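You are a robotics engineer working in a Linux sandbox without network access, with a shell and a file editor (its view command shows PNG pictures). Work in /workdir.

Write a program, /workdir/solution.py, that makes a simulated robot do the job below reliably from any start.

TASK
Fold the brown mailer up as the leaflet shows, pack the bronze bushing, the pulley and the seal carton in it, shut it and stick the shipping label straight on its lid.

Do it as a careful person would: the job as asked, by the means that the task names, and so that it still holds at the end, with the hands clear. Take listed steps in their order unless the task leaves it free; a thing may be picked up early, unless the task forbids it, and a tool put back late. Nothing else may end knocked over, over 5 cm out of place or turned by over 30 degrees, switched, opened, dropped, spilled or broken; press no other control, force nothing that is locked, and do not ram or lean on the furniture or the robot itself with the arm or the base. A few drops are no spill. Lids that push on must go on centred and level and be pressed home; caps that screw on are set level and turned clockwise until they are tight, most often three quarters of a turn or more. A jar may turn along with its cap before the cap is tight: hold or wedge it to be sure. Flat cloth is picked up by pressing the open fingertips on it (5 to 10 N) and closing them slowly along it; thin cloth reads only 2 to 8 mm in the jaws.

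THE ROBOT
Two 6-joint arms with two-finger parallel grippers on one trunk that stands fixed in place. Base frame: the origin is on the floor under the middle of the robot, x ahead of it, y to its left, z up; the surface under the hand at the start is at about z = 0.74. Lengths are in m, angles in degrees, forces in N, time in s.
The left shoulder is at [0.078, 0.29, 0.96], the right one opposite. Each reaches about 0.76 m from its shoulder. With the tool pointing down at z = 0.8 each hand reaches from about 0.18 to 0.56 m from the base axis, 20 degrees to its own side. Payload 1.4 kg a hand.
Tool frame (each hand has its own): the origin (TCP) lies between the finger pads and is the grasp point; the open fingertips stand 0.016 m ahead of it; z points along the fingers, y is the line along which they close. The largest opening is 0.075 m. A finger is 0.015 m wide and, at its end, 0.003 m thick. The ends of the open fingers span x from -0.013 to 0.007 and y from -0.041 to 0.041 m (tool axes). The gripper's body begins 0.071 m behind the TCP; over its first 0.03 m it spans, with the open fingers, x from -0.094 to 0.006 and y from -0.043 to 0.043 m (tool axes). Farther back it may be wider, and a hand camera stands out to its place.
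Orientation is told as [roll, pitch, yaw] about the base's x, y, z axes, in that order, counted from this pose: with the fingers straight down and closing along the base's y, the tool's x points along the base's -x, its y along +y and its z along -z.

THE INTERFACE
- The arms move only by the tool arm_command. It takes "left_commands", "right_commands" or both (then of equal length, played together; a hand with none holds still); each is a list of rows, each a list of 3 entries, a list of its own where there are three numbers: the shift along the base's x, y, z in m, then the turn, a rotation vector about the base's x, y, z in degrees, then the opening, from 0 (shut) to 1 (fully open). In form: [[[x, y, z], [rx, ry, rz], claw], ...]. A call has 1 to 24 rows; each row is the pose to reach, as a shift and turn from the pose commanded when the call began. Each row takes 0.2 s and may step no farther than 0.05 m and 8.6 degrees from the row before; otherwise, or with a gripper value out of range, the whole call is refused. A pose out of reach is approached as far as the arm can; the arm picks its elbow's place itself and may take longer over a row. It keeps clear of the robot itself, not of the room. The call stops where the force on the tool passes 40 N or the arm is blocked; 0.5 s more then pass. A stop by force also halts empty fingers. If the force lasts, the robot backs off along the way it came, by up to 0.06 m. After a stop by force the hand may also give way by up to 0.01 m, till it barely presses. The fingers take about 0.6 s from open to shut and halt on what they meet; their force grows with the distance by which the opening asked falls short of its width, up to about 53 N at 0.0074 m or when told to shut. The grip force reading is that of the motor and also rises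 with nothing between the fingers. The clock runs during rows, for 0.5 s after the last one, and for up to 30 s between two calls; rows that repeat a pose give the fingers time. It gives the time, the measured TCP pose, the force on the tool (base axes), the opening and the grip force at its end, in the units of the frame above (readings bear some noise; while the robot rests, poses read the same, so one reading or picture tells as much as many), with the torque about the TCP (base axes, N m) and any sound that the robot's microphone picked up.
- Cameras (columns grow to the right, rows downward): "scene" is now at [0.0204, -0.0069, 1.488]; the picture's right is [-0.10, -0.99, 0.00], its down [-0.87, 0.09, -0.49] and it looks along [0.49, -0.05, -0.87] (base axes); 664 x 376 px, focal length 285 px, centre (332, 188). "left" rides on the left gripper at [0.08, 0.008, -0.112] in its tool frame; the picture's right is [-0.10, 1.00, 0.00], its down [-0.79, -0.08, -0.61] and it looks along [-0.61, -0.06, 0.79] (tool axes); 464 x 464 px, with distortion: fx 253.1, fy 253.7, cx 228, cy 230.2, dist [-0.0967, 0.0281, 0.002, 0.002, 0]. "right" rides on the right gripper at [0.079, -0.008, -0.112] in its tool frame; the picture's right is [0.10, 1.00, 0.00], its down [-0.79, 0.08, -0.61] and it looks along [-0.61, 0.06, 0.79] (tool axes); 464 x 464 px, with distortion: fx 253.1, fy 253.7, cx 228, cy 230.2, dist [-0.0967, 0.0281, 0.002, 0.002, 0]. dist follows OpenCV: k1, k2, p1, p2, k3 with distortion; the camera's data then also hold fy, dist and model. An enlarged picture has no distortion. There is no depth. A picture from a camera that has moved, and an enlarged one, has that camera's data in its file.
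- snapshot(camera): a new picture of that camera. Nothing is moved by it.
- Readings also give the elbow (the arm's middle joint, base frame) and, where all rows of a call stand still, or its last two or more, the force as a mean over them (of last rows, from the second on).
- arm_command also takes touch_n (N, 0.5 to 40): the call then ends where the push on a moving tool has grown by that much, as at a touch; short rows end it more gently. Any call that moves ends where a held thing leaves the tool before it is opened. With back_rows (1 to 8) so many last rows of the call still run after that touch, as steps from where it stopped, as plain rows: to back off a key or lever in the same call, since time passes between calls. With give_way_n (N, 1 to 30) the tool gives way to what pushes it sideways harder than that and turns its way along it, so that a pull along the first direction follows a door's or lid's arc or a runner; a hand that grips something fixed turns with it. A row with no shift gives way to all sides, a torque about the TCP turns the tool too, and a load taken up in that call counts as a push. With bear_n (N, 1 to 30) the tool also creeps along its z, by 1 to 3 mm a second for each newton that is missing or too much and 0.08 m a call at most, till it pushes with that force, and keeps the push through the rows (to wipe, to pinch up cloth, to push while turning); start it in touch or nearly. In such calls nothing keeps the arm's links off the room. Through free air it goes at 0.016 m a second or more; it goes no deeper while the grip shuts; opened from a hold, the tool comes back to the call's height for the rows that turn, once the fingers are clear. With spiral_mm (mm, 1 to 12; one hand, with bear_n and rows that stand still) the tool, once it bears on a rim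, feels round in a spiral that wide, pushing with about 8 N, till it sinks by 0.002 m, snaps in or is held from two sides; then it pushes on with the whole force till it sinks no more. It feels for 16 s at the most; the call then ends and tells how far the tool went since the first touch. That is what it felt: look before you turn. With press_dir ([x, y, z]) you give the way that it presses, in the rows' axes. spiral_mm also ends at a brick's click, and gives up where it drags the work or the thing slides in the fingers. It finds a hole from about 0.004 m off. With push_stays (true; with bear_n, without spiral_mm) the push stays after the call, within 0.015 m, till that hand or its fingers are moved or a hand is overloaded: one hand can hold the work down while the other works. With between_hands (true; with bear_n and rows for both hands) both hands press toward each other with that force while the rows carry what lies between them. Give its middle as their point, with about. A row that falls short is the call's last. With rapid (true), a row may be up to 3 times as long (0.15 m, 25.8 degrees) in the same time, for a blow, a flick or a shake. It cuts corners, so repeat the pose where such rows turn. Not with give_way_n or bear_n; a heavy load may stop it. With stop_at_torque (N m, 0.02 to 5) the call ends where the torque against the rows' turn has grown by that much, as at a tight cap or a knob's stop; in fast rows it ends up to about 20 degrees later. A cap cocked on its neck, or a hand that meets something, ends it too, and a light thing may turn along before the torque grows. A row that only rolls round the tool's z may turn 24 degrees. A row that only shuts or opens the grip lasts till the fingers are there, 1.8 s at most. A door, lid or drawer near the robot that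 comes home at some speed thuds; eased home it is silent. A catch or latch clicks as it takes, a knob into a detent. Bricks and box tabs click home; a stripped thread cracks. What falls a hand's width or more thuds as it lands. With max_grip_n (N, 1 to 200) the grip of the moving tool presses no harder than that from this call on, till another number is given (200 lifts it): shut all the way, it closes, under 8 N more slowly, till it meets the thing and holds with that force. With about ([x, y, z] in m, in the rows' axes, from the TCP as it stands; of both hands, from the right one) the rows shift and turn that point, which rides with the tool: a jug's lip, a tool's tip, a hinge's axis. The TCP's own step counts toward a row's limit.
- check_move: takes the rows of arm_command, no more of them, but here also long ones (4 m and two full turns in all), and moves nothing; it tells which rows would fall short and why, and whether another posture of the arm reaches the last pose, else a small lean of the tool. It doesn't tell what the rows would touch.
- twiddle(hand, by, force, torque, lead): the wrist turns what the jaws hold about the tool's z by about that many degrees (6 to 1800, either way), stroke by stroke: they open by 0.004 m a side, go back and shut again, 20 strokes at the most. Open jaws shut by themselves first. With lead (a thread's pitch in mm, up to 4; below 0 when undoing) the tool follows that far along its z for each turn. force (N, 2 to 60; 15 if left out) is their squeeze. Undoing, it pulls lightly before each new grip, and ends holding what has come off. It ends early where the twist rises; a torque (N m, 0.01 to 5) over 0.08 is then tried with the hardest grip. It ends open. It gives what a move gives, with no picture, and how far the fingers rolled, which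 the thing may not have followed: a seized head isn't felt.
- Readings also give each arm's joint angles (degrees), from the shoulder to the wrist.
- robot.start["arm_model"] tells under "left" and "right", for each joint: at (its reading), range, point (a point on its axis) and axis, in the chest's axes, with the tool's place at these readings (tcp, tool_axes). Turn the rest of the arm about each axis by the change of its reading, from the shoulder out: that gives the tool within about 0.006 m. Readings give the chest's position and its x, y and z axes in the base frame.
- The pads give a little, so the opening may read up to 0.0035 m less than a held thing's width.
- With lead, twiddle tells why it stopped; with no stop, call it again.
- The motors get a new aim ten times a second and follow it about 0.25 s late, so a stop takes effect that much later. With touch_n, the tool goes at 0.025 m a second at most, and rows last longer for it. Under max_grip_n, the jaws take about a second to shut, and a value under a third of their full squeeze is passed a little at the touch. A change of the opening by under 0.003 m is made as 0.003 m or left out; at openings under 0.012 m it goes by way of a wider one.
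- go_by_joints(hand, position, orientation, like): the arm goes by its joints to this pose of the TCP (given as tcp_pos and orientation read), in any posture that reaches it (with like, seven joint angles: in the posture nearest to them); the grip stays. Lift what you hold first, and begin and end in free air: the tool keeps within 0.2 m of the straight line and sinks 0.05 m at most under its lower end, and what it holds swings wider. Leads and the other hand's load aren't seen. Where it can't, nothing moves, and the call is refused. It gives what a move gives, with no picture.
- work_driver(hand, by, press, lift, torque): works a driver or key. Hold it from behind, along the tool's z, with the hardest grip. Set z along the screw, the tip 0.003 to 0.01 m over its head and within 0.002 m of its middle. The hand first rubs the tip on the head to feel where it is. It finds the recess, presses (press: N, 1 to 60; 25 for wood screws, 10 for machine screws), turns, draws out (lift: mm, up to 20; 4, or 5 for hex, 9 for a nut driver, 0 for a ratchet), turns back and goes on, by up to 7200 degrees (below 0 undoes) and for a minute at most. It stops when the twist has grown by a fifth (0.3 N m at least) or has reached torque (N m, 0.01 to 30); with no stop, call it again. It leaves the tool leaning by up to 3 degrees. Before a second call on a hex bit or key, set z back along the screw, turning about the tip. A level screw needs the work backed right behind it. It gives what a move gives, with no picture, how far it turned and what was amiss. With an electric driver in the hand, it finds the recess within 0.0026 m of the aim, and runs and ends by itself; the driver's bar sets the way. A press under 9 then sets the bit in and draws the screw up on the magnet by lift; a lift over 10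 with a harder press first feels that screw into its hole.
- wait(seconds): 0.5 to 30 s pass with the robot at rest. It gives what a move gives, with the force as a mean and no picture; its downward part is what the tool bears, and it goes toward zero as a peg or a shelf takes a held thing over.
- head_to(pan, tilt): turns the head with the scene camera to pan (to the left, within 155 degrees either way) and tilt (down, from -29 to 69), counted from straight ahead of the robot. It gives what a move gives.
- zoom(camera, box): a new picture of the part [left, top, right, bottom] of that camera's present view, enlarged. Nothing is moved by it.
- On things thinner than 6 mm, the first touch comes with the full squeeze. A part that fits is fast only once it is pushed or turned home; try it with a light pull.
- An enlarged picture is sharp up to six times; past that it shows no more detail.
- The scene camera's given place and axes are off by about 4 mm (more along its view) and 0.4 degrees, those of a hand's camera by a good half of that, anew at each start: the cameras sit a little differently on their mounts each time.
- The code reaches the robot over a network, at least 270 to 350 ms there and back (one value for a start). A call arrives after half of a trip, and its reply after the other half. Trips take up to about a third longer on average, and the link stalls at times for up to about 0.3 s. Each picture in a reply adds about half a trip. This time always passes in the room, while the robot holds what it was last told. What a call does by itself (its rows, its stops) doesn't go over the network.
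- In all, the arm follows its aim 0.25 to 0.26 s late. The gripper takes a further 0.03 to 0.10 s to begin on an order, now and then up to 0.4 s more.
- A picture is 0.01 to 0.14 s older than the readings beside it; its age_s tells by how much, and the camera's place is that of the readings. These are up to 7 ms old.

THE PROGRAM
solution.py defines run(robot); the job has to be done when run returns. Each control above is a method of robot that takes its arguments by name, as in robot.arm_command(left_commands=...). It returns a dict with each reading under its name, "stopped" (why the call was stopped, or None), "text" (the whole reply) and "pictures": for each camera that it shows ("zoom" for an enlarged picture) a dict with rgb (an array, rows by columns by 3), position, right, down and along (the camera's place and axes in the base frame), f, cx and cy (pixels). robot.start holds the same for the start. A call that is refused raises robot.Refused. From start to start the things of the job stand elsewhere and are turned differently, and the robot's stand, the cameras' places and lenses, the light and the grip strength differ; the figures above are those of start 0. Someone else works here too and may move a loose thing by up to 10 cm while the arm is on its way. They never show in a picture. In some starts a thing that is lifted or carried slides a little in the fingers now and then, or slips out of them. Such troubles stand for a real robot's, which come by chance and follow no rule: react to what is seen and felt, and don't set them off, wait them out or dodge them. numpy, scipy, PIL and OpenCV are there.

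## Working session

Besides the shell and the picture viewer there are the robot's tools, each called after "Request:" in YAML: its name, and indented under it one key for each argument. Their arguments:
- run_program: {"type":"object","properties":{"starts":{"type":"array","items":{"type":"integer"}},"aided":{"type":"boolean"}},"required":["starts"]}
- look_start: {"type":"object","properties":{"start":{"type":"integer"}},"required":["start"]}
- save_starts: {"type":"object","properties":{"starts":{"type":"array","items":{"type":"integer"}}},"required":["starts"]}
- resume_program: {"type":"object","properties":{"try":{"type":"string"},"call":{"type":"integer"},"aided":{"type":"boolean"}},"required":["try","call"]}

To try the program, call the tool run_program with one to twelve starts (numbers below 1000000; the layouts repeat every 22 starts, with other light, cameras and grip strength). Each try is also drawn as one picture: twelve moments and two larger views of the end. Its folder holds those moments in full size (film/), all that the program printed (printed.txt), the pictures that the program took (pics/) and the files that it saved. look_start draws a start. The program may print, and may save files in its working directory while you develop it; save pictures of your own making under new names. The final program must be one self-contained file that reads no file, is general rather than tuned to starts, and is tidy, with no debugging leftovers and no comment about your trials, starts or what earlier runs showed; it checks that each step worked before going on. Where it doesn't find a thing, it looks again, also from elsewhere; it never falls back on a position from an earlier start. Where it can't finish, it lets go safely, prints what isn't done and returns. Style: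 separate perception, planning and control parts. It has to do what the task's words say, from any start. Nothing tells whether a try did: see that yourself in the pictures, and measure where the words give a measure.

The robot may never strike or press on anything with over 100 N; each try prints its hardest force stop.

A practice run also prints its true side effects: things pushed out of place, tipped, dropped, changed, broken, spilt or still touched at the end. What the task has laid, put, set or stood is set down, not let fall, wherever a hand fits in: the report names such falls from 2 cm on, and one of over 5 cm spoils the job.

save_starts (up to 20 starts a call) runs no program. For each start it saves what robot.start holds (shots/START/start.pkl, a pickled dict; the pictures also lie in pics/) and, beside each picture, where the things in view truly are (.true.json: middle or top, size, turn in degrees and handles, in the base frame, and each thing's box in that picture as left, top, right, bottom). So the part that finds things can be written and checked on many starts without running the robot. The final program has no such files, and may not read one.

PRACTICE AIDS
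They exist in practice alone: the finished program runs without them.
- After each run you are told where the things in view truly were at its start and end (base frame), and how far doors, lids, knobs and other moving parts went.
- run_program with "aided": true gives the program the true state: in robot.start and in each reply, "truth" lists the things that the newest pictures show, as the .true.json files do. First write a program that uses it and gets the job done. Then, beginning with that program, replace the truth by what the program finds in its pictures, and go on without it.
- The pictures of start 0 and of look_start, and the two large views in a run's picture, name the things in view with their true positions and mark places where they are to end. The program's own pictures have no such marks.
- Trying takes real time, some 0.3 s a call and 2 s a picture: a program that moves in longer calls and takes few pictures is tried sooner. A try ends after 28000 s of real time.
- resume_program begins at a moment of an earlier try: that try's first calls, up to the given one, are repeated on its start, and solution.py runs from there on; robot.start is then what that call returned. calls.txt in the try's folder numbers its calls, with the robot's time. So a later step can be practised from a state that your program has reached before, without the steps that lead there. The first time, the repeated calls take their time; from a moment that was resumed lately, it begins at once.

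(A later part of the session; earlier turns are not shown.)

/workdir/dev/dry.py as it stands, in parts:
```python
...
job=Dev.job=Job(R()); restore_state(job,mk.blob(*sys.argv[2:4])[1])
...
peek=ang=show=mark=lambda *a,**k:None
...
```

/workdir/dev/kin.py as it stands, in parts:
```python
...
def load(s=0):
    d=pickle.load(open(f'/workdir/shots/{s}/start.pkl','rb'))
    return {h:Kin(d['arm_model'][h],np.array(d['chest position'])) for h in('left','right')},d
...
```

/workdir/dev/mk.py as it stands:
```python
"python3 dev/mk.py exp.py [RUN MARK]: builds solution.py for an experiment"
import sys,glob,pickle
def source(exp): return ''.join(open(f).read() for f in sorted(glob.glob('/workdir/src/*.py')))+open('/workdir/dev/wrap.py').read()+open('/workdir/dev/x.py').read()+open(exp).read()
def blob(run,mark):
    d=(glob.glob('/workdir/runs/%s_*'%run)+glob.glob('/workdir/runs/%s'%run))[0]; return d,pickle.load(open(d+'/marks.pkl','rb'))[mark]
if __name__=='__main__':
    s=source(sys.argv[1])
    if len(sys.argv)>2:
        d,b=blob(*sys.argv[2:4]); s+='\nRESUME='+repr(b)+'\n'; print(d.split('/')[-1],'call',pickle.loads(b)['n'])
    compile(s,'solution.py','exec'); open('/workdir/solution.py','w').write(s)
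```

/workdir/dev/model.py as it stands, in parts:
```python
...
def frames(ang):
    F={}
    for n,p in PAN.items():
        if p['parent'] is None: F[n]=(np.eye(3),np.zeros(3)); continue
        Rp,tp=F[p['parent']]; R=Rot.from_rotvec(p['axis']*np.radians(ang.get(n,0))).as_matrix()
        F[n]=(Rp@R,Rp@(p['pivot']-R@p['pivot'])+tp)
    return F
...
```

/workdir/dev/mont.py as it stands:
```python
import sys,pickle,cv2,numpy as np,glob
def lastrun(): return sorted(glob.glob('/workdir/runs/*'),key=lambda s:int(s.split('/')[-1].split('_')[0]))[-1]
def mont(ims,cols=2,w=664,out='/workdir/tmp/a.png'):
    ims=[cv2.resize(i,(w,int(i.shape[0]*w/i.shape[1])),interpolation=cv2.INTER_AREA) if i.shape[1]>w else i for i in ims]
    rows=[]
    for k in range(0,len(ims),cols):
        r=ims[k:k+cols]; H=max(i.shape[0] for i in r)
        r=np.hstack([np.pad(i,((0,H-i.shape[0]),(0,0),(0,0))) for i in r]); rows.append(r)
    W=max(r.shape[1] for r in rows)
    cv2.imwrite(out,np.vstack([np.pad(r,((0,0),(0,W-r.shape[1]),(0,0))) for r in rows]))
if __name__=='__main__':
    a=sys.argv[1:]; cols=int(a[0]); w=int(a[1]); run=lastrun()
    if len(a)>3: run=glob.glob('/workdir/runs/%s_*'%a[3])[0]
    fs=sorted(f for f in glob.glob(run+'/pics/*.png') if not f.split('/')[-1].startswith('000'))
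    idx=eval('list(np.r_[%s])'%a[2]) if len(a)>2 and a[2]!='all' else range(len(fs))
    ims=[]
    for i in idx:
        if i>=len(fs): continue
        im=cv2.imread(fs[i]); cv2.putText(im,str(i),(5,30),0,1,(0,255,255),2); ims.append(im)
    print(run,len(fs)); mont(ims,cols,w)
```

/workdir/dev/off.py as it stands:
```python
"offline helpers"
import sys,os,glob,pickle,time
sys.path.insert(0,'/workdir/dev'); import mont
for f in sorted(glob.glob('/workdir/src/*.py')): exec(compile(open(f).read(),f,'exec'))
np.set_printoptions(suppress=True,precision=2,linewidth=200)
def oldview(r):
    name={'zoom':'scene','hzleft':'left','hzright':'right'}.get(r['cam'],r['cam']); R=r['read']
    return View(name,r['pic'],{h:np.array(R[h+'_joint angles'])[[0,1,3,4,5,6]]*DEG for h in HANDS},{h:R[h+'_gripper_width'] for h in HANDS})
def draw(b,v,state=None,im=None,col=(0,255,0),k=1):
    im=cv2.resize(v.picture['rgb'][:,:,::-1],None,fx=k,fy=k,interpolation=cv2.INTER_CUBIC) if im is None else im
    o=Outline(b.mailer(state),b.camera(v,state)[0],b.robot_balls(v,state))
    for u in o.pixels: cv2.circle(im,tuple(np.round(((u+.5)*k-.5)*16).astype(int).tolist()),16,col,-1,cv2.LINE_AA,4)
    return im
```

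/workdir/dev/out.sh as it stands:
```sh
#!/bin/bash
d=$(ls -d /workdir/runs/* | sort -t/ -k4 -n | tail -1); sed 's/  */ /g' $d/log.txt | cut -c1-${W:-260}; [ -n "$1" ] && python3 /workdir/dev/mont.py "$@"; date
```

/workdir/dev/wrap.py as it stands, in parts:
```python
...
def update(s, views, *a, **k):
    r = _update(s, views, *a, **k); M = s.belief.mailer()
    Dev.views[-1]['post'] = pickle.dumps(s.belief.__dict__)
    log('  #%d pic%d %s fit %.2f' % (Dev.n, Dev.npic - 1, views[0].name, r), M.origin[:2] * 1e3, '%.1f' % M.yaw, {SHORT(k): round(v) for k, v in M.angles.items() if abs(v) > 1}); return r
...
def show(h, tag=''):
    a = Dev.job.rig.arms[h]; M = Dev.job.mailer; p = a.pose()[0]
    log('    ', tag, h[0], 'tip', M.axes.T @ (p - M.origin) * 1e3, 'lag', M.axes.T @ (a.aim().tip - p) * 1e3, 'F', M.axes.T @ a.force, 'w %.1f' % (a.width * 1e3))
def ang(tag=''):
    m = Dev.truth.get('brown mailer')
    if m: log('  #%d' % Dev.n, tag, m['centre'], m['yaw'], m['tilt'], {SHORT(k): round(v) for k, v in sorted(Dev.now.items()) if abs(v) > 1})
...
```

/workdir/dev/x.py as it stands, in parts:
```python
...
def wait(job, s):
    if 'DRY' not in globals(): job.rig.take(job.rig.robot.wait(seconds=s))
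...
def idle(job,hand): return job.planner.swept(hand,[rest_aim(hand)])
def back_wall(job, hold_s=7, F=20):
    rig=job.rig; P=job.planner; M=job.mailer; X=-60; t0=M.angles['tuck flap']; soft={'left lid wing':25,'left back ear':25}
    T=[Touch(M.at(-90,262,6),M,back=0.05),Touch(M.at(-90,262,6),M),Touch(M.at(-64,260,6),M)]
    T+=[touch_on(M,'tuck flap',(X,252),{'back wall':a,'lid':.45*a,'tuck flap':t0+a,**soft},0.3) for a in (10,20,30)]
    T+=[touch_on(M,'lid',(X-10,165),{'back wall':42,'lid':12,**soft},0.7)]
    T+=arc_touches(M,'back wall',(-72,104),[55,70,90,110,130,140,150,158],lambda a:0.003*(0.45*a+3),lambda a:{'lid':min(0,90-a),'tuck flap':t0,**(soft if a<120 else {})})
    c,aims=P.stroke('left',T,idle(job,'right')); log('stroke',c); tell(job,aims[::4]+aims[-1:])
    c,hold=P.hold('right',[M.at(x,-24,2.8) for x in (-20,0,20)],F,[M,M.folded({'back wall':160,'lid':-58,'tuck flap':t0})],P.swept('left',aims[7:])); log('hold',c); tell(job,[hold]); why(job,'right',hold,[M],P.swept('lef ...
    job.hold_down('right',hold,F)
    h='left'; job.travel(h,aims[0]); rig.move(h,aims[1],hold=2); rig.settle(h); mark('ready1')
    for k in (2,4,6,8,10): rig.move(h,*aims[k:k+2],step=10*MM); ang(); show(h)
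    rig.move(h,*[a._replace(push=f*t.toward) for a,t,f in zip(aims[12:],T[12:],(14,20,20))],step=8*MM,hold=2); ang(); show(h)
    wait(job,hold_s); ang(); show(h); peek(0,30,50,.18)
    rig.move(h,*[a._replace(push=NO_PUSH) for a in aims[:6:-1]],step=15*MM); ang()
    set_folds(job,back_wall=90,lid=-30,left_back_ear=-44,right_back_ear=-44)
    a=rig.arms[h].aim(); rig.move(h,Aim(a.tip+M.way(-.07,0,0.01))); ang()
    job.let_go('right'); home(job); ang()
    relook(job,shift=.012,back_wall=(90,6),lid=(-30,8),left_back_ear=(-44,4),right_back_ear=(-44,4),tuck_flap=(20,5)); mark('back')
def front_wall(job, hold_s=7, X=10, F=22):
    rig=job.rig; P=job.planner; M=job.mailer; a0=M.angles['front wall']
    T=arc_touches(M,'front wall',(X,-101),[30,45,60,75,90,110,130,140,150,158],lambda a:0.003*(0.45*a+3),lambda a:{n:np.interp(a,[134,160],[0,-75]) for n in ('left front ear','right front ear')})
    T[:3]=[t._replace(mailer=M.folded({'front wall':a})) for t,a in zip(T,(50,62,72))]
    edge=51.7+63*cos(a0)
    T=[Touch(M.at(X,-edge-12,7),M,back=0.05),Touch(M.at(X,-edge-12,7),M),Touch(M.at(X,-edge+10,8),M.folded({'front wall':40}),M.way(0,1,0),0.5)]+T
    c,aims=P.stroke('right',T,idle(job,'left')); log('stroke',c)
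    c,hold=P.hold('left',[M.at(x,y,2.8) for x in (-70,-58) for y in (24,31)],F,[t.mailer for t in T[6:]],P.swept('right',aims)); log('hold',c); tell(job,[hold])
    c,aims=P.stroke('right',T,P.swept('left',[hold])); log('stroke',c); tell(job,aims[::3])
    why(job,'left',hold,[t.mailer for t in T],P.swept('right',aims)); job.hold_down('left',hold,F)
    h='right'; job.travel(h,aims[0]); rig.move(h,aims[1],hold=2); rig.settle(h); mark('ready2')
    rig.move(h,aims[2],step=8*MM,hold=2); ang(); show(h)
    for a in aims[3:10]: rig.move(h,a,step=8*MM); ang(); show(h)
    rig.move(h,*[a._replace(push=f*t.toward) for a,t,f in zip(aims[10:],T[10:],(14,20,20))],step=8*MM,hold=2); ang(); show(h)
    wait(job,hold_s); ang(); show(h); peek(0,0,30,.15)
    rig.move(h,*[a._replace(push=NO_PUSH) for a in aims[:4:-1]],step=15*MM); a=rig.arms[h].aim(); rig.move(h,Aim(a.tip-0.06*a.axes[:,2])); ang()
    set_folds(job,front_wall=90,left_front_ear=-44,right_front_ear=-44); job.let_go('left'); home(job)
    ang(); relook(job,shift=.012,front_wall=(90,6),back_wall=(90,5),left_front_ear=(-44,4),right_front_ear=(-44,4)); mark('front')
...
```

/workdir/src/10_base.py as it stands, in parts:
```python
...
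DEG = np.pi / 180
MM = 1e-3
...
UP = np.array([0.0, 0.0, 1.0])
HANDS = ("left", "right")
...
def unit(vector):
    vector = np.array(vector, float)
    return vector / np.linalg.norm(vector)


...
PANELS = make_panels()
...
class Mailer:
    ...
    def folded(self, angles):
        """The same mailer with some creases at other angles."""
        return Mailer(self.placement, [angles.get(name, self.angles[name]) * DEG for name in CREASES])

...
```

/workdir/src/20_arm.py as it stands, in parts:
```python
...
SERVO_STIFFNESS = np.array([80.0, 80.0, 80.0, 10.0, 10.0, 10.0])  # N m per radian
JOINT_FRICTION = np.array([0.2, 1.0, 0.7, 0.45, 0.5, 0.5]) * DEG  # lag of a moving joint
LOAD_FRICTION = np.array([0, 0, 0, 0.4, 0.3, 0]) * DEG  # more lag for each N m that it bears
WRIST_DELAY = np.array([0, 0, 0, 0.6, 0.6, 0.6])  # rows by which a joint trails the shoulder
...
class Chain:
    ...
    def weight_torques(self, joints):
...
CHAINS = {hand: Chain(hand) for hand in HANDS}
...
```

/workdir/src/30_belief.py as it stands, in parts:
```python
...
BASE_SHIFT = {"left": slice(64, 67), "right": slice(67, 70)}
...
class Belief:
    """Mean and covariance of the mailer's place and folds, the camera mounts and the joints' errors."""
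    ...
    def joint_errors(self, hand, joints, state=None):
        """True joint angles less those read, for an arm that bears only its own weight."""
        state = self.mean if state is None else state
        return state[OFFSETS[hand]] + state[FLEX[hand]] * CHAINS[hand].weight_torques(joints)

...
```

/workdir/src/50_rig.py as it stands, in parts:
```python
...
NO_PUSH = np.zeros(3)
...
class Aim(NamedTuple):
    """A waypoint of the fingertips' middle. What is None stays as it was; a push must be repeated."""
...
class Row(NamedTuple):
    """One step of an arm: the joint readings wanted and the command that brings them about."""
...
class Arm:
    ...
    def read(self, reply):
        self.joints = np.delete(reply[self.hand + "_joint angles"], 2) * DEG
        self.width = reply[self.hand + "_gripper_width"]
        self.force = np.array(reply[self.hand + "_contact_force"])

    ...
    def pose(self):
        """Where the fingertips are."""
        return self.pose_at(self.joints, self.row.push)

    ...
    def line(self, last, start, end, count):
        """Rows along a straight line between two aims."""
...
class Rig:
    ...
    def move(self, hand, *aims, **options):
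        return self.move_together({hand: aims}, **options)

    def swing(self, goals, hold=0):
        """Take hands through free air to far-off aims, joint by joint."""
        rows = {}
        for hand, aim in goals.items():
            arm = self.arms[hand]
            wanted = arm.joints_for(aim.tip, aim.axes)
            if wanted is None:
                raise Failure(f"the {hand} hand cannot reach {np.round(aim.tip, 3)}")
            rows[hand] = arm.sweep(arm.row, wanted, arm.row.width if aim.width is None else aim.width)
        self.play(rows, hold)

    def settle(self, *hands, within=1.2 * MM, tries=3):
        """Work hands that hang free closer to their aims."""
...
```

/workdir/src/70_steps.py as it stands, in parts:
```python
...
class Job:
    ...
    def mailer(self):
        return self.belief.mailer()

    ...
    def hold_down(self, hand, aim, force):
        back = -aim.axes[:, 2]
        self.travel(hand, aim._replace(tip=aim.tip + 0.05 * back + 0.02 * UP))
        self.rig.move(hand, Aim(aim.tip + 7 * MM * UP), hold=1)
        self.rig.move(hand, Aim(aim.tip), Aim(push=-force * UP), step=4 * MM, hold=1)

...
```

```bash
cd /workdir && dev/out.sh 3 430 '-6:0' | grep -v "route\|lean\|hover\|pressed\|pinched l"
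```

```text
 #45 pic0 scene fit 0.97 [385.4 53. ] -60.9 {}
 #48 pic1 scene fit 1.00 [385. 52.8] -61.0 {}
 #48 [0.377, 0.052, 0.742] -61.0 0 {}
MARK placed 48
 #53 lifted [0.381, 0.054, 0.742] -61.0 0 {'tf': 54}
 l tip [-29.3 232. 25.5] lag [-0.7 -0.4 0.8] F [-1.6 0.8 24.8] w 52.2
 #56 rest [0.371, 0.05, 0.742] -60.0 0 {'tf': 24}
 #59 pic3 scene fit 1.00 [380.6 50.8] -60.0 {'tf': 24}
 #67 lifted [0.366, 0.047, 0.741] -59.0 0 {'fw': 44}
 l tip [-45.7 -79.5 28.5] lag [ 5.7 4.2 -5.3] F [-3.8 -4. 27.3] w 59.5
 #70 rest [0.37, 0.047, 0.742] -59.0 0 {'fw': 18}
 #73 pic5 scene fit 0.99 [379.6 47.9] -59.4 {'fw': 17, 'tf': 24}
MARK pinched 73
stroke 2.008869381411202
hold 1.5388911676656347
 why {'b': -2, 'fw': 5} margin 41 body 4 arm 65 table 1 [ 59. 41. 124. -15. 109. -77.]
MARK ready1 82
 #83 [0.37, 0.047, 0.741] -59.0 0 {'bw': 7, 'fw': 18, 'l': 7, 'tf': 31}
 l tip [-64.5 247.8 57. ] lag [ 5.2 -5.1 4.6] F [ 0.4 6.2 -1.7] w 0.0
 #84 [0.37, 0.047, 0.741] -59.0 0 {'bw': 32, 'fw': 18, 'l': 14, 'tf': 35}
 l tip [-58.2 184.5 130.5] lag [ 0.9 -3.4 7.8] F [-0.2 2. -2. ] w 0.0
 #85 [0.37, 0.047, 0.741] -59.0 0 {'bw': 52, 'fw': 18, 'lW': 2, 'l': 4}
 l tip [-70.2 92.2 39.7] lag [-1. -3.8 -1. ] F [ 1.2 6.9 -2.1] w 0.0
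 #86 [0.37, 0.047, 0.741] -59.0 0 {'bw': 81, 'fw': 18, 'lW': 2}
 l tip [-70.4 64.6 42.1] lag [ 0.3 -5.7 8.2] F [ 0.9 7.7 -1.8] w 0.0
 #87 [0.37, 0.047, 0.741] -59.0 0 {'bw': 119, 'fw': 18, 'lW': 2, 'l': -5}
 l tip [-69. 38. 35.] lag [ 0.7 -14.2 5.9] F [-1.2 9.6 0.7] w 0.0
 #88 [0.37, 0.047, 0.741] -59.0 0 {'bw': 144, 'fw': 18, 'lbe': -18, 'lW': 1, 'l': -34}
 l tip [-70.8 24.6 24.7] lag [ 0.9 -21.2 -0.9] F [-3.3 12.7 21.6] w 0.0
 #89 [0.37, 0.047, 0.741] -59.0 0 {'bw': 147, 'fw': 18, 'lbe': -29, 'lW': 1, 'l': -40}
 l tip [-70.5 23.1 22.8] lag [ 0.7 -19.7 1. ] F [-4.3 11.2 18.4] w 0.0
 #91 [0.37, 0.047, 0.741] -59.0 0 {'bw': 84, 'fw': 18, 'lbe': -14, 'lW': 1, 'l': -20, 'rbe': -14}
 #92 [0.37, 0.047, 0.741] -59.0 0 {'bw': 84, 'fw': 18, 'lbe': -14, 'lW': 1, 'rbe': -14}
 #96 [0.371, 0.047, 0.741] -59.0 0 {'lbe': -14, 'lW': 1, 'l': -20, 'tf': 16}
 #97 pic7 scene fit 0.88 [380.3 47.9] -59.3 {'fw': 17, 'bw': 85, 'l': -22, 'tf': 13, 'lbe': -44, 'rbe': -43}
MARK back 97
stroke 0.41866699210864905
hold 11.788894644113629
stroke 1.3078094374784601
 why {'b': -1, 'fw': 4, 'bw': 8, 'lfe': 4, 'lbe': 5, 'lO': 2, 'lW': 4} margin 21 body 12 arm 44 table 2 [ 15. 41. 154. -58. 72. 78.]
MARK ready2 105
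 #106 [0.388, 0.01, 0.742] -54.0 0 {'bw': 74, 'fw': 18, 'lbe': -14, 'lW': 1, 'l': -20}
 r tip [ 7.9 -119.8 1.5] lag [-2.3 12.8 5.9] F [-1.6 0.5 -0.9] w 0.0
 #107 [0.388, 0.01, 0.742] -54.0 0 {'bw': 74, 'fw': 32, 'lbe': -14, 'lW': 1, 'l': -20}
 r tip [ 8.9 -113.5 15.2] lag [-1.5 14.3 9. ] F [-1.5 -2.4 -3.5] w 0.0
 #108 [0.388, 0.01, 0.744] -54.0 1 {'bw': 74, 'fw': 41, 'lbe': -15, 'lW': 1, 'lO': 1, 'l': -20}
 r tip [ 8.6 -107.2 25. ] lag [-2.1 15. 9.6] F [-1.9 -2.7 -4. ] w 0.0
 #109 [0.389, 0.01, 0.744] -53.0 2 {'bw': 74, 'fw': 50, 'lbe': -15, 'lW': 1, 'lO': 2, 'l': -20}
 r tip [ 8.7 -100.6 32.3] lag [-2.7 18.1 10.5] F [-0.8 -4.9 -2.5] w 0.0
 #110 [0.39, 0.01, 0.744] -53.0 2 {'bw': 74, 'fw': 71, 'lbe': -16, 'lW': 1, 'lO': 2, 'l': -20}
 r tip [ 7.2 -80.5 43.2] lag [-1.6 9.7 4.9] F [ 1.9 -5.4 -1.3] w 0.0
 #111 [0.391, 0.011, 0.742] -53.0 0 {'bw': 74, 'fw': 84, 'lbe': -15, 'lW': 1, 'l': -20}
 r tip [ 7.6 -65.6 45.5] lag [-2.1 7.4 4.6] F [ 2.5 -7.3 0.7] w 0.0
 #112 [0.391, 0.011, 0.742] -53.0 0 {'bw': 74, 'fw': 104, 'lbe': -15, 'lW': 1, 'l': -20}
 r tip [ 6.4 -49.5 43.3] lag [-0.8 8.3 4.3] F [ 0.9 -7.1 1.8] w 0.0
 #113 [0.391, 0.011, 0.742] -53.0 0 {'bw': 74, 'fw': 128, 'lbe': -15, 'lW': 1, 'l': -20}
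 r tip [ 4.7 -33.1 36.5] lag [1. 7.3 3.1] F [ 0.7 -7.6 2.9] w 0.0
 #114 [0.391, 0.011, 0.741] -53.0 0 {'bw': 74, 'fw': 146, 'lbe': -15, 'lfe': -17, 'lW': 1, 'l': -20, 'rfe': -17}
 r tip [ 2.8 -22.1 27.3] lag [ 3.4 13.4 -6.1] F [ -1. -15.7 28.5] w 0.0
 #115 [0.391, 0.011, 0.741] -53.0 0 {'bw': 74, 'fw': 162, 'lbe': -16, 'lfe': -77, 'lW': 1, 'l': -20, 'rfe': -77}
 r tip [ 2. -16.5 17.1] lag [4.2 7.8 4.2] F [-0.7 -9.4 20.3] w 0.0
 #118 [0.392, 0.011, 0.742] -53.0 0 {'bw': 74, 'fw': 96, 'lbe': -16, 'lfe': -42, 'lW': 1, 'l': -20, 'rfe': -42}
 #122 [0.362, 0.054, 0.742] -64.0 0 {'lbe': -12, 'lfe': -42, 'lW': 1, 'l': -19, 'rfe': -42, 'tf': 16}
 #123 pic9 scene fit 0.71 [372.4 55.1] -63.5 {'fw': 96, 'bw': 77, 'l': -22, 'tf': 14, 'lfe': -40, 'lbe': -44, 'rfe': -42, 'rbe': -43}
MARK front 123
calls 123 real 209 s
/workdir/runs/045_start5 10
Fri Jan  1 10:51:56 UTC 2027
```

View /workdir/tmp/a.png

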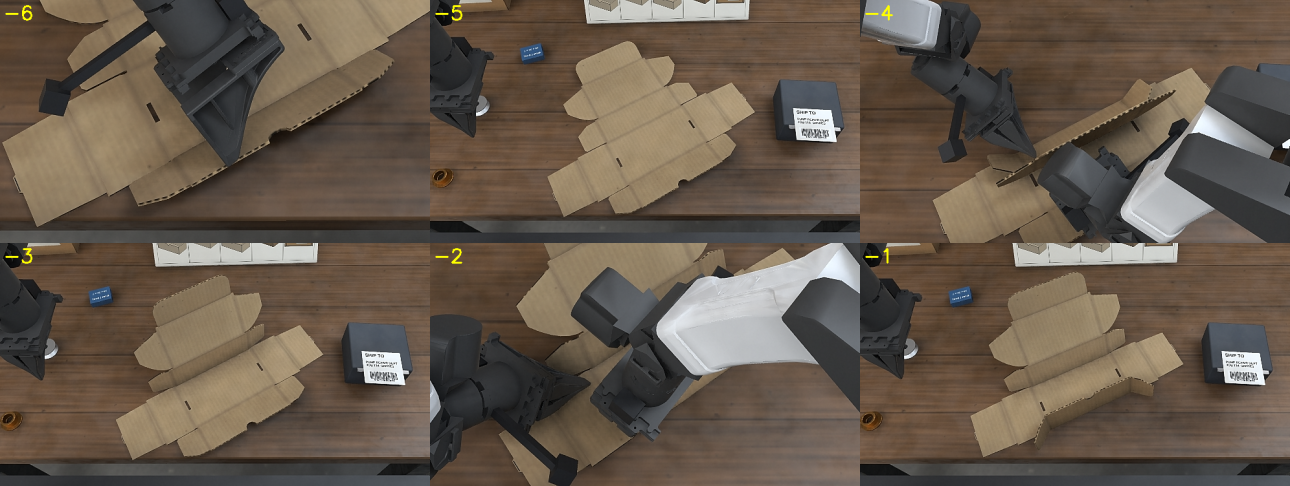

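```bash
cd /workdir && cat >> dev/x.py <<'E'
def limited(v, size): return v * min(1, size / max(np.linalg.norm(v), 1e-9))
def lead(job, hand, aims, offset=NO_PUSH, step=10*MM, limit=0.02, gain=0.7):
    for aim in aims:
        job.rig.move(hand, aim._replace(tip=aim.tip + offset), step=step, hold=1)
        miss = aim.tip - job.rig.arms[hand].pose()[0]; offset = limited(offset + gain * miss, limit)
        ang('miss %s' % (job.mailer.axes.T @ miss * 1e3).round())
    return offset
def fold_reached(job, hand, crease):
    "the angle at which the fingertips hold a panel, and how far from the crease they touch it"
    m = job.mailer.folded({crease: 0}); P = PANELS[crease]; R, s = m.frames[crease]
    tip, axes = job.rig.arms[hand].pose(); v = (tip - s) @ R - P.pivot
    out = np.cross(P.axis, UP); a = np.degrees(np.arctan2(v[2], v @ out)) % 360; r = np.hypot(v[2], v @ out)
    return a + np.degrees(0.005 / r), r
def crease_wall(job, hand, crease, aims, T, offset, hold_s):
    rig = job.rig
    for a, t, f in zip(aims, T, (12, 18, 20)):
        offset = offset - t.toward * (offset @ t.toward)
        rig.move(hand, a._replace(tip=a.tip + offset, push=f * t.toward), step=8*MM, hold=2); ang((f, fold_reached(job, hand, crease)))
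    for f in (24, 28, 32):
        wait(job, 2); ang((f, fold_reached(job, hand, crease))); show(hand)
        if fold_reached(job, hand, crease)[0] > 158: break
        rig.move(hand, Aim(push=f * t.toward), hold=1)
    wait(job, hold_s); ang((f, fold_reached(job, hand, crease)))
E
python3 - <<'E'
s=open('/workdir/dev/x.py').read()
a=s.index("    for k in (2,4,6,8,10)"); b=s.index("    rig.move(h,*[a._replace(push=NO_PUSH) for a in aims[:6:-1]]")
s=s[:a]+"""    rig.move(h,*aims[2:7],step=10*MM); ang(); off=lead(job,h,aims[7:12]); crease_wall(job,h,'back wall',aims[12:],T[12:],off,hold_s); peek(0,30,50,.18)
"""+s[b:]
a=s.index("    rig.move(h,aims[2],step=8*MM,hold=2)"); b=s.index("    rig.move(h,*[a._replace(push=NO_PUSH) for a in aims[:4:-1]]")
s=s[:a]+"""    rig.move(h,aims[2],step=8*MM,hold=2); ang(); show(h); rig.move(h,*aims[3:5],step=8*MM); ang(); show(h)
    off=lead(job,h,aims[5:10]); crease_wall(job,h,'front wall',aims[10:],T[10:],off,hold_s); peek(0,0,30,.15)
"""+s[b:]
s=s.replace("def back_wall(job, hold_s=7","def back_wall(job, hold_s=6").replace("def front_wall(job, hold_s=7","def front_wall(job, hold_s=5").replace("(-72,104)","(-72,106)").replace("(X,-101),[30","(X,-103),[30")
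s=s.replace("job.hold_down('left',hold,F)\n","job.hold_down('left',hold,F); ang('held')\n")
open('/workdir/dev/x.py','w').write(s)
E
cat > dev/e19.py <<'E'
def exp(job):
    back_wall(job)
    front_wall(job)
E
python3 dev/dry.py dev/e19.py 045 pinched 2>&1 | grep '!\|ok\|rror\|Fail\|why\|hold'; python3 dev/mk.py dev/e19.py 045 pinched
```

```text
stroke 2.008869381411202
hold 1.5388911676656347
      why {'b': -2, 'fw': 5} margin 41 body 4 arm 64 table 1 [ 59.  41. 124. -15. 109. -77.]
stroke 1.0780711072466556
hold 4.693103298597386
stroke 1.0780711072466556
      why {'b': -1, 'fw': 2, 'bw': 5, 'lfe': 4, 'lbe': 5, 'lO': 1, 'lW': 8} margin 19 body 3 arm 36 table 2 [ 18.  41. 156. -59.  80.  90.]
   ! 108 ['right'] 2 rows gap 40 margin 24 low 102 [array([ 47.2,  31. , 112.7,  17.2,  75.1, -93.7])]
   ! 109 ['right'] 3 rows gap 40 margin 24 low 95 [array([ 46.9,  33.1, 111.1,  16.7,  75.1, -94. ])]
   ! 115 ['right'] 17 rows gap 39 margin 24 low 79 [array([ 50. ,  21.2, 128. ,  11.5,  76.1, -91. ])]
ok 119
045_start5 call 73
```

Request:
resume_program:
  try: "045_start5"
  call: 73
  aided: true

```text
start 5: the program ran to its end; ended at 309 s after 42 calls; force stops 1, the hardest at 40 N; side effects: mp box is still touched; picture: runs/046_start5/film.png
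truly, at the start (base frame, m): brown mailer middle [0.353, 0.16, 0.741], turned -91.0 degrees; bronze bushing middle [0.293, 0.471, 0.749], turned 61.0 degrees; brown mailer inside top [0.357, 0.16, 0.743], turned -91.0 degrees; pulley middle [0.457, 0.446, 0.748], turned 45.0 degrees; seal carton middle [0.604, 0.357, 0.748], turned 109.0 degrees; shipping label middle [0.375, -0.267, 0.815], turned -94.0 degrees; label feeder middle [0.423, -0.27, 0.777], turned -94.0 degrees; brown mailer left front ear middle [0.274, 0.275, 0.741], turned to -0.0 degrees (shut 90.0, open 0.0); brown mailer left outer wall middle [0.356, 0.285, 0.741], turned to -0.0 degrees (shut 90.0, open 0.0); brown mailer left wall top middle [0.357, 0.32, 0.741], turned to -0.0 degrees (shut 90.0, open 0.0); brown mailer left inner wall middle [0.358, 0.354, 0.741], turned to -0.0 degrees (shut 90.0, open 0.0); brown mailer front wall middle [0.27, 0.162, 0.741], turned to 0.0 degrees (shut 90.0, open 0.0); brown mailer left back ear middle [0.437, 0.271, 0.741], turned to 0.0 degrees (shut 90.0, open 0.0); brown mailer back wall middle [0.436, 0.158, 0.741], turned to -0.0 degrees (shut 90.0, open 0.0); brown mailer right front ear middle [0.269, 0.05, 0.741], turned to -0.0 degrees (shut 90.0, open 0.0); brown mailer left lid wing middle [0.52, 0.261, 0.741], turned to 0.0 degrees (shut 90.0, open 0.0)
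truly, at the end (base frame, m): brown mailer middle [0.37, 0.046, 0.741], turned -59.0 degrees; bronze bushing middle [0.293, 0.471, 0.749], turned 61.0 degrees; brown mailer inside top [0.374, 0.048, 0.743], turned -59.0 degrees; pulley middle [0.457, 0.446, 0.748], turned 45.0 degrees; seal carton middle [0.604, 0.357, 0.748], turned 109.0 degrees; shipping label middle [0.375, -0.267, 0.815], turned -94.0 degrees; brown mailer left back ear middle [0.369, 0.172, 0.772], turned to -35.6 degrees (shut 90.0, open 0.0); brown mailer left outer wall middle [0.307, 0.154, 0.742], turned to 0.0 degrees (shut 90.0, open 0.0); brown mailer front wall middle [0.3, 0.005, 0.751], turned to 18.1 degrees (shut 90.0, open 0.0); brown mailer back wall middle [0.413, 0.072, 0.773], turned to 93.0 degrees (shut 90.0, open 0.0); brown mailer left wall top middle [0.289, 0.184, 0.742], turned to -0.0 degrees (shut 90.0, open 0.0); brown mailer right front ear middle [0.358, -0.091, 0.751], turned to 0.1 degrees (shut 90.0, open 0.0); brown mailer left lid wing middle [0.377, 0.172, 0.85], turned to 1.4 degrees (shut 90.0, open 0.0); brown mailer left front ear middle [0.244, 0.103, 0.751], turned to 0.0 degrees (shut 90.0, open 0.0); brown mailer left inner wall middle [0.272, 0.213, 0.742], turned to 0.0 degrees (shut 90.0, open 0.0); brown mailer lid middle [0.43, 0.082, 0.849], turned to -28.8 degrees (shut 90.0, open 0.0)
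truly, parts that move: brown mailer left front ear turns from 90 (shut) to 0 (open) degrees: -0 at the start, -0 to -0 on the way, 0 at the end; brown mailer left outer wall turns from 90 (shut) to 0 (open) degrees: -0 at the start, -0 to -0 on the way, 0 at the end; brown mailer left wall top turns from 90 (shut) to 0 (open) degrees: -0 at the start, -0 to -0 on the way, -0 at the end; brown mailer left inner wall turns from 90 (shut) to 0 (open) degrees: -0 at the start, -0 to -0 on the way, 0 at the end; brown mailer front wall turns from 90 (shut) to 0 (open) degrees: 0 at the start, 0 to 43.7 on the way, 18.1 at the end; brown mailer left back ear turns from 90 (shut) to 0 (open) degrees: 0 at the start, -63.2 to 0.1 on the way, -35.6 at the end; brown mailer back wall turns from 90 (shut) to 0 (open) degrees: -0 at the start, -0 to 159.5 on the way, 93 at the end; brown mailer right front ear turns from 90 (shut) to 0 (open) degrees: -0 at the start, -0 to 0.1 on the way, 0.1 at the end
```

```bash
cd /workdir && dev/out.sh 2 430 'all' | grep -v "route\|lean\|hover\|pressed\|pinched l" | sed 's/np.float64//g'
```

```text
stroke 2.008869381411202
hold 1.5388911676656347
 why {'b': -2, 'fw': 5} margin 41 body 4 arm 64 table 1 [ 59. 41. 124. -15. 109. -77.]
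MARK ready1 82
 #84 [0.37, 0.047, 0.741] -60.0 0 {'bw': 41, 'fw': 18, 'l': 8, 'tf': 26}
 #85 miss [ 1. -13. -12.] [0.37, 0.047, 0.741] -60.0 0 {'bw': 50, 'fw': 18, 'lW': 5, 'l': 6, 'tf': 25}
 #86 miss [-1. 1. 14.] [0.37, 0.047, 0.741] -59.0 0 {'bw': 62, 'fw': 18, 'lW': 2}
 #87 miss [-1. -3. 13.] [0.37, 0.047, 0.741] -59.0 0 {'bw': 84, 'fw': 18, 'lW': 2}
 #88 miss [ 3. 8. -3.] [0.37, 0.047, 0.741] -59.0 0 {'bw': 115, 'fw': 18, 'lW': 2, 'l': -2}
 #89 miss [ 4. -1. -6.] [0.37, 0.047, 0.741] -59.0 0 {'bw': 125, 'fw': 18, 'lW': 1, 'l': -12}
 #90 (12, ((47.10285589500924), (0.05581499735881644))) [0.37, 0.047, 0.741] -59.0 0 {'bw': 142, 'fw': 18, 'lbe': -13, 'lW': 1, 'l': -32}
 #91 (18, ((36.98775975096911), (0.05576871861580234))) [0.37, 0.047, 0.741] -59.0 0 {'bw': 151, 'fw': 18, 'lbe': -39, 'lW': 1, 'l': -44}
 #92 (20, ((28.713932048653607), (0.05559240867832317))) [0.37, 0.047, 0.741] -59.0 0 {'bw': 159, 'fw': 18, 'lbe': -63, 'lW': 1, 'l': -54, 'rbe': -70}
 #93 (24, ((28.34959865957045), (0.05571629324482577))) [0.37, 0.047, 0.741] -59.0 0 {'bw': 159, 'fw': 18, 'lbe': -63, 'lW': 1, 'l': -54, 'rbe': -71}
 l tip [-73.6 0.5 23.3] lag [ 9.3 -3.5 3.2] F [-2.6 13.9 23.5] w 0.0
 #95 (28, ((28.70257440230602), (0.05619144648224564))) [0.37, 0.046, 0.741] -59.0 0 {'bw': 159, 'fw': 18, 'lbe': -63, 'lW': 1, 'l': -54, 'rbe': -71}
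 l tip [-73.3 0.2 23.9] lag [ 9. -3.2 2.6] F [-3. 11.6 27.1] w 0.0
 #97 (32, ((27.727393408112952), (0.05633047836856708))) [0.37, 0.046, 0.741] -59.0 0 {'bw': 159, 'fw': 18, 'lbe': -63, 'lW': 1, 'l': -54, 'rbe': -72}
 l tip [-74. -0.3 23.1] lag [ 9.7 -2.6 3.4] F [-4.2 14. 30.1] w 0.0
 #99 (32, ((25.67926174254595), (0.05758212828359253))) [0.369, 0.046, 0.741] -59.0 0 {'bw': 160, 'fw': 18, 'lbe': -63, 'lW': 1, 'l': -54, 'rbe': -73}
 #101 [0.369, 0.046, 0.741] -59.0 0 {'bw': 148, 'fw': 18, 'lbe': -43, 'lW': 1, 'l': -51, 'rbe': -45}
 #102 [0.369, 0.046, 0.741] -59.0 0 {'bw': 148, 'fw': 18, 'lbe': -42, 'l': -50, 'rbe': -44}
 #106 [0.37, 0.046, 0.741] -59.0 0 {'lbe': -36, 'lW': 1, 'l': -29, 'tf': 22}
 #107 pic1 scene fit 0.97 [379.7 47.6] -59.4 {'fw': 17, 'bw': 93, 'l': -29, 'tf': 18, 'lbe': -36, 'rbe': -44}
MARK back 107
stroke 1.0781276809049443
hold 7.677439250368056
stroke 0.6011419865664653
 why {'b': -1, 'fw': 0, 'bw': 5, 'lfe': 1, 'lbe': 5, 'lO': 0, 'lW': 7} margin 19 body 3 arm 50 table 1 [ 18. 41. 156. -58. 81. 96.]
 #111 held [0.37, 0.046, 0.741] -59.0 0 {'bw': 93, 'fw': 18, 'lbe': -36, 'lW': 1, 'l': -29, 'rbe': -42}
 #114 EXTRA {'stopped': 'stopped in row 5 (right hand): the force on the tool passed its limit at 40 N (the readings are from after the stop); the commanded pose is now the measured one', 'stops so far': '1, the hardest at 40 N', 'stopped in row 5 (right hand)
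t_wall
 h='right'; job.travel(h,aims[0]); rig.move(h,aims[1],hold=2); rig.settle(h); mark('ready2')
 ~~~~~~~~^^^^^^^^^^^^^^^^^^
 File "solution.py", line 896, in move
 return self.move_together({hand: aims}, **options)
 ~~~~~~~~~~~~~~~~~~^^^^^^^^^^^^^^^^^^^^^^^^^
 File "solution.py", line 893, in move_together
 return self.play({hand: rows[hand][1:] for hand in paths}, hold, **options)
 ~~~~~~~~~^^^^^^^^^^^^^^^^^^^^^^^^^^^^^^^^^^^^^^^^^^^^^^^^^^^^^^^^^^^
 File "solution.py", line 1330, in play
 try: return _play(s, rows, hold, **o)
 ~~~~~^^^^^^^^^^^^^^^^^^^^
 File "solution.py", line 860, in play
 raise Stopped(trouble)
<run_path>.Stopped: stopped in row 5 (right hand): the force on the tool passed its limit at 40 N (the readings are from after the stop); the commanded pose is now the measured one

 #114 failed [0.37, 0.046, 0.741] -59.0 0 {'bw': 93, 'fw': 18, 'lbe': -36, 'lW': 1, 'l': -29}
calls 115 real 143 s
/workdir/runs/046_start5 4
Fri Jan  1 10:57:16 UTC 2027
```

```bash
cd /workdir && grep "#114 EXTRA" runs/046_start5/log.txt | cut -c200-900; grep -B1 -A5 "stroke 0.60" runs/046_start5/log.txt | cut -c1-150; cat > tmp/t.py <<'E'
exec(open('/workdir/dev/off.py').read())
m=pickle.load(open(glob.glob('/workdir/runs/046_*/marks.pkl')[0],'rb'))
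for k in ('113','114'):
    d=pickle.loads(m[k]); b=Belief(); b.__dict__.update(d['belief']); M=b.mailer(); ch=CHAINS['right']; r=Row(*d['rows']['right']); q=d['reads']['right'][0]
    for n,j in (('read',q),('wanted',r.wanted),('cmd',r.command)):
        t=ch.tip(j+b.joint_errors('right',j))[0]+b.mean[BASE_SHIFT['right']]; print(k,n,j/DEG,M.axes.T@(t-M.origin)*1e3)
E
python3 tmp/t.py; python3 dev/mont.py 1 660 3:4
```

```text
 far': '1, the hardest at 40 N', 'stopped in row 5 (right hand)': 'the force on the tool passed its limit at 40 N (the readings are from after the stop); the commanded pose is now the measured one'}
       [-68.  32.   5.] lean 47 to -153 cam [ 0.6 -0.8  0.2]
stroke 0.6011419865664653
       [  36. -140.   46.] lean 39 to -31 cam [ 0.8  0.2 -0.5]
       [ 11. -99.  24.] lean 39 to -31 cam [ 0.8  0.5 -0.4]
       [  6. -71.  51.] lean 39 to -31 cam [ 0.8  0.5 -0.4]
       [  5. -25.  43.] lean 39 to -31 cam [ 0.8  0.5 -0.4]
       [ 4. -7. 25.] lean 39 to -31 cam [ 0.8  0.5 -0.4]
113 read [ 39.   10.4 148.8  -2.9  59.8 -78.8] [  37.13 -147.05   41.68]
113 wanted [ 38.89  10.13 148.31  -3.36  59.58 -79.3 ] [  36.12 -140.48   46.36]
113 cmd [ 39.09  11.13 149.01  -4.15  59.   -79.8 ] [  34.04 -146.06   40.25]
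114 read [ 43.9  23.4 146.1 -16.5  62.2 -74.1] [  11.61 -126.77    5.21]
114 wanted [ 43.9  23.4 146.1 -16.5  62.2 -74.1] [  11.61 -126.77    5.21]
114 cmd [ 43.9  23.4 146.1 -16.5  62.2 -74.1] [  11.61 -126.77    5.21]
/workdir/runs/046_start5 4
```

View /workdir/tmp/a.png

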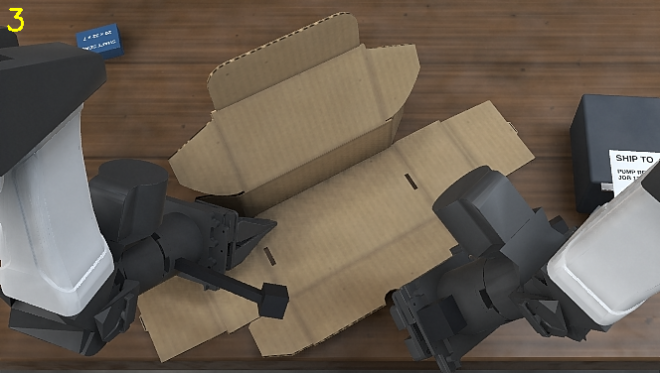

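```bash
cd /workdir && cat > dev/fric.py <<'E'
exec(open('/workdir/dev/off.py').read())
import matplotlib; matplotlib.use('Agg'); import matplotlib.pyplot as plt
D={h:[] for h in HANDS}; seen=set()
for f in sorted(glob.glob('/workdir/runs/*_start%s/marks.pkl'%(sys.argv[1] if len(sys.argv)>1 else 5))):
    m=pickle.load(open(f,'rb'))
    for k in m:
        if not k.isdigit(): continue
        try: d=pickle.loads(m[k])
        except Exception: continue
        for h in HANDS:
            r=Row(*d['rows'][h]); q=d['reads'][h][0]; key=(h,)+tuple(np.round(r.command,4))
            if key in seen or np.linalg.norm(r.push)>0 or CHAINS[h].tip(q)[0][2]<.775: continue
            seen.add(key); D[h].append(np.r_[(r.command-q)/DEG,r.sliding,CHAINS[h].weight_torques(q)])
fig,ax=plt.subplots(2,6,figsize=(18,6.5))
for i,h in enumerate(HANDS):
    A=np.array(D[h])
    for j in range(6):
        for s,c in ((1,'r'),(-1,'b')):
            k=A[:,6+j]*s>.99; x=A[k,12+j] if j not in (0,) else A[k,13]; ax[i,j].plot(x,A[k,j],c+'.',ms=4)
        ax[i,j].set_ylim(-2.5,2.5); ax[i,j].grid(); ax[i,j].set_title('%s J%d'%(h,j+1))
plt.tight_layout(); plt.savefig('/workdir/tmp/a.png',dpi=75)
E
python3 dev/fric.py
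```

```text
Traceback (most recent call last):
  File "/workdir/dev/fric.py", line 2, in <module>
    import matplotlib; matplotlib.use('Agg'); import matplotlib.pyplot as plt
    ^^^^^^^^^^^^^^^^^
ModuleNotFoundError: No module named 'matplotlib'
```

View /workdir/tmp/a.png

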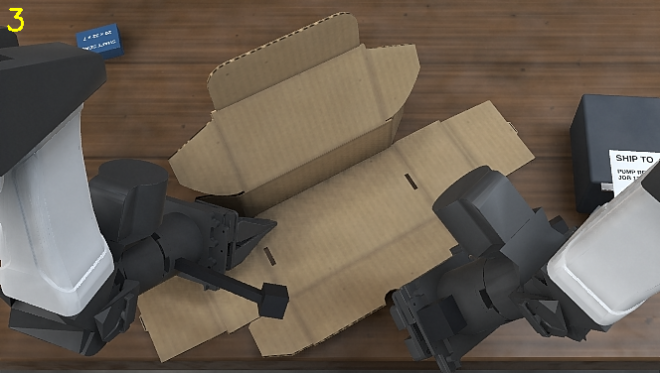

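```bash
cd /workdir && python3 - <<'E'
s=open('dev/fric.py').read()
s=s.replace("import matplotlib; matplotlib.use('Agg'); import matplotlib.pyplot as plt\n","")
s=s[:s.index("fig,ax")]+'''im=np.full((600,1380,3),255,np.uint8)
for i,h in enumerate(HANDS):
    A=np.array(D[h])
    for j in range(6):
        X=A[:,12+j] if j else A[:,13]; lo,hi=X.min()-1e-6,X.max()+1e-6; x0,y0=230*j+10,300*i+150
        for g in range(-2,3): cv2.line(im,(x0,y0-g*55),(x0+210,y0-g*55),(200,200,200) if g else (0,0,0))
        cv2.putText(im,'%s J%d %.1f..%.1f'%(h[0],j+1,lo,hi),(x0,y0-130),0,.5,(0,0,0))
        for s,c in ((1,(0,0,255)),(-1,(255,0,0))):
            k=A[:,6+j]*s>.99
            for x,y in zip(X[k],A[k,j]): cv2.circle(im,(int(x0+210*(x-lo)/(hi-lo)),int(y0-55*np.clip(y,-2.5,2.5))),2,c,-1)
cv2.imwrite('/workdir/tmp/a.png',im)
'''
open('dev/fric.py','w').write(s)
E
python3 dev/fric.py
```

```text
(no output)
```

View /workdir/tmp/a.png

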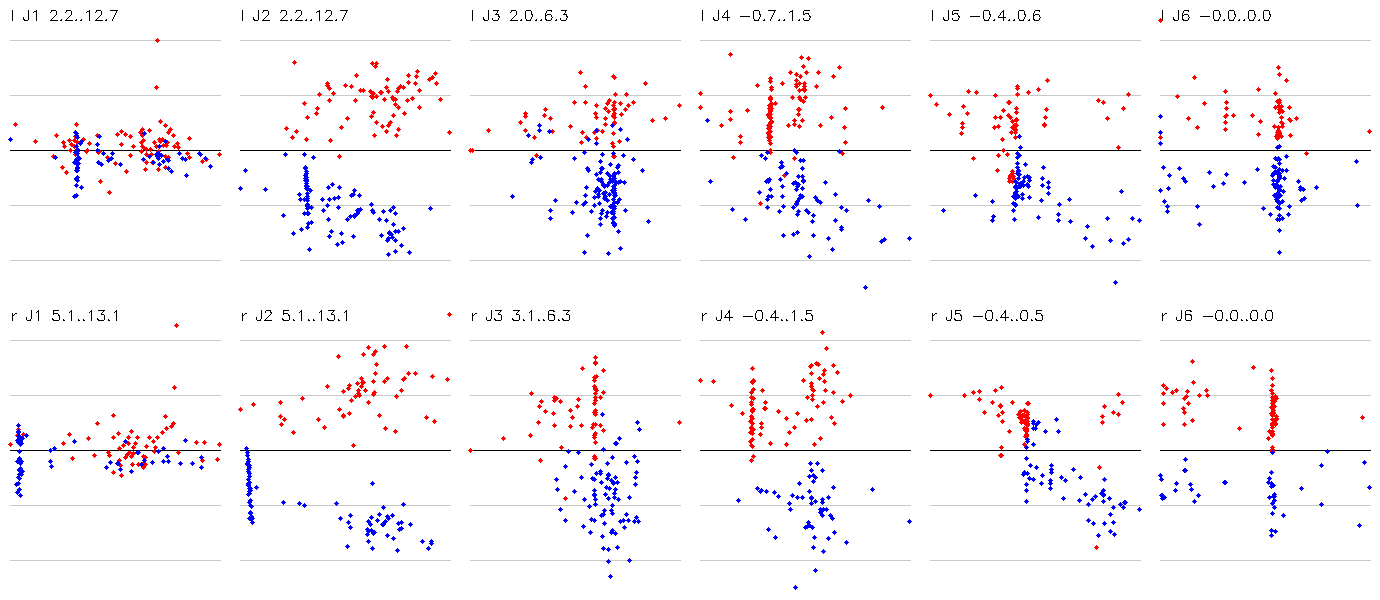

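```bash
cd /workdir && python3 - <<'E'
s=open('src/20_arm.py').read()
s=s.replace("np.array([0.2, 1.0, 0.7, 0.45, 0.5, 0.5]) * DEG","np.array([0.12, 0.15, 0.2, 0.5, 0.45, 0.55]) * DEG").replace("np.array([0, 0, 0, 0.4, 0.3, 0]) * DEG","np.array([0, 0.105, 0.1, 0.5, 0.9, 0]) * DEG")
open('src/20_arm.py','w').write(s)
s=open('src/50_rig.py').read()
s=s.replace('''    def swing(self''','''    def approach(self, hand, aim):
        """Go to an aim next to something, slowly at the last, and settle there."""
        way = aim.tip - self.arms[hand].aim().tip
        if np.linalg.norm(way) > 0.02:
            self.move(hand, aim._replace(tip=aim.tip - 0.015 * unit(way)))
        self.move(hand, aim, step=5 * MM, hold=2)
        self.settle(hand)

    def swing(self''')
open('src/50_rig.py','w').write(s)
s=open('dev/x.py').read()
s=s.replace("rig.move(h,aims[1],hold=2); rig.settle(h); mark","rig.approach(h,aims[1]); show(h); mark").replace("out = np.cross(P.axis, UP); a =","out = np.cross(UP, P.axis); a =").replace("return a + np.degrees(0.005 / r), r","return round(a + np.degrees(0.007 / r)), round(r*1e3)")
open('dev/x.py','w').write(s)
E
cat > dev/e19.py <<'E'
def exp(job):
    front_wall(job)
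E
python3 dev/dry.py dev/e19.py 046 back 2>&1 | grep 'ok\|rror\|Fail\|why\|hold'; python3 dev/mk.py dev/e19.py 046 back
```

```text
stroke 1.0781276809049443
hold 7.677439250368056
stroke 0.6011419865664653
      why {'b': -1, 'fw': 0, 'bw': 5, 'lfe': 1, 'lbe': 5, 'lO': 0, 'lW': 7} margin 19 body 3 arm 50 table 1 [ 18.  41. 156. -58.  81.  96.]
ok 129
046_start5 call 107
```

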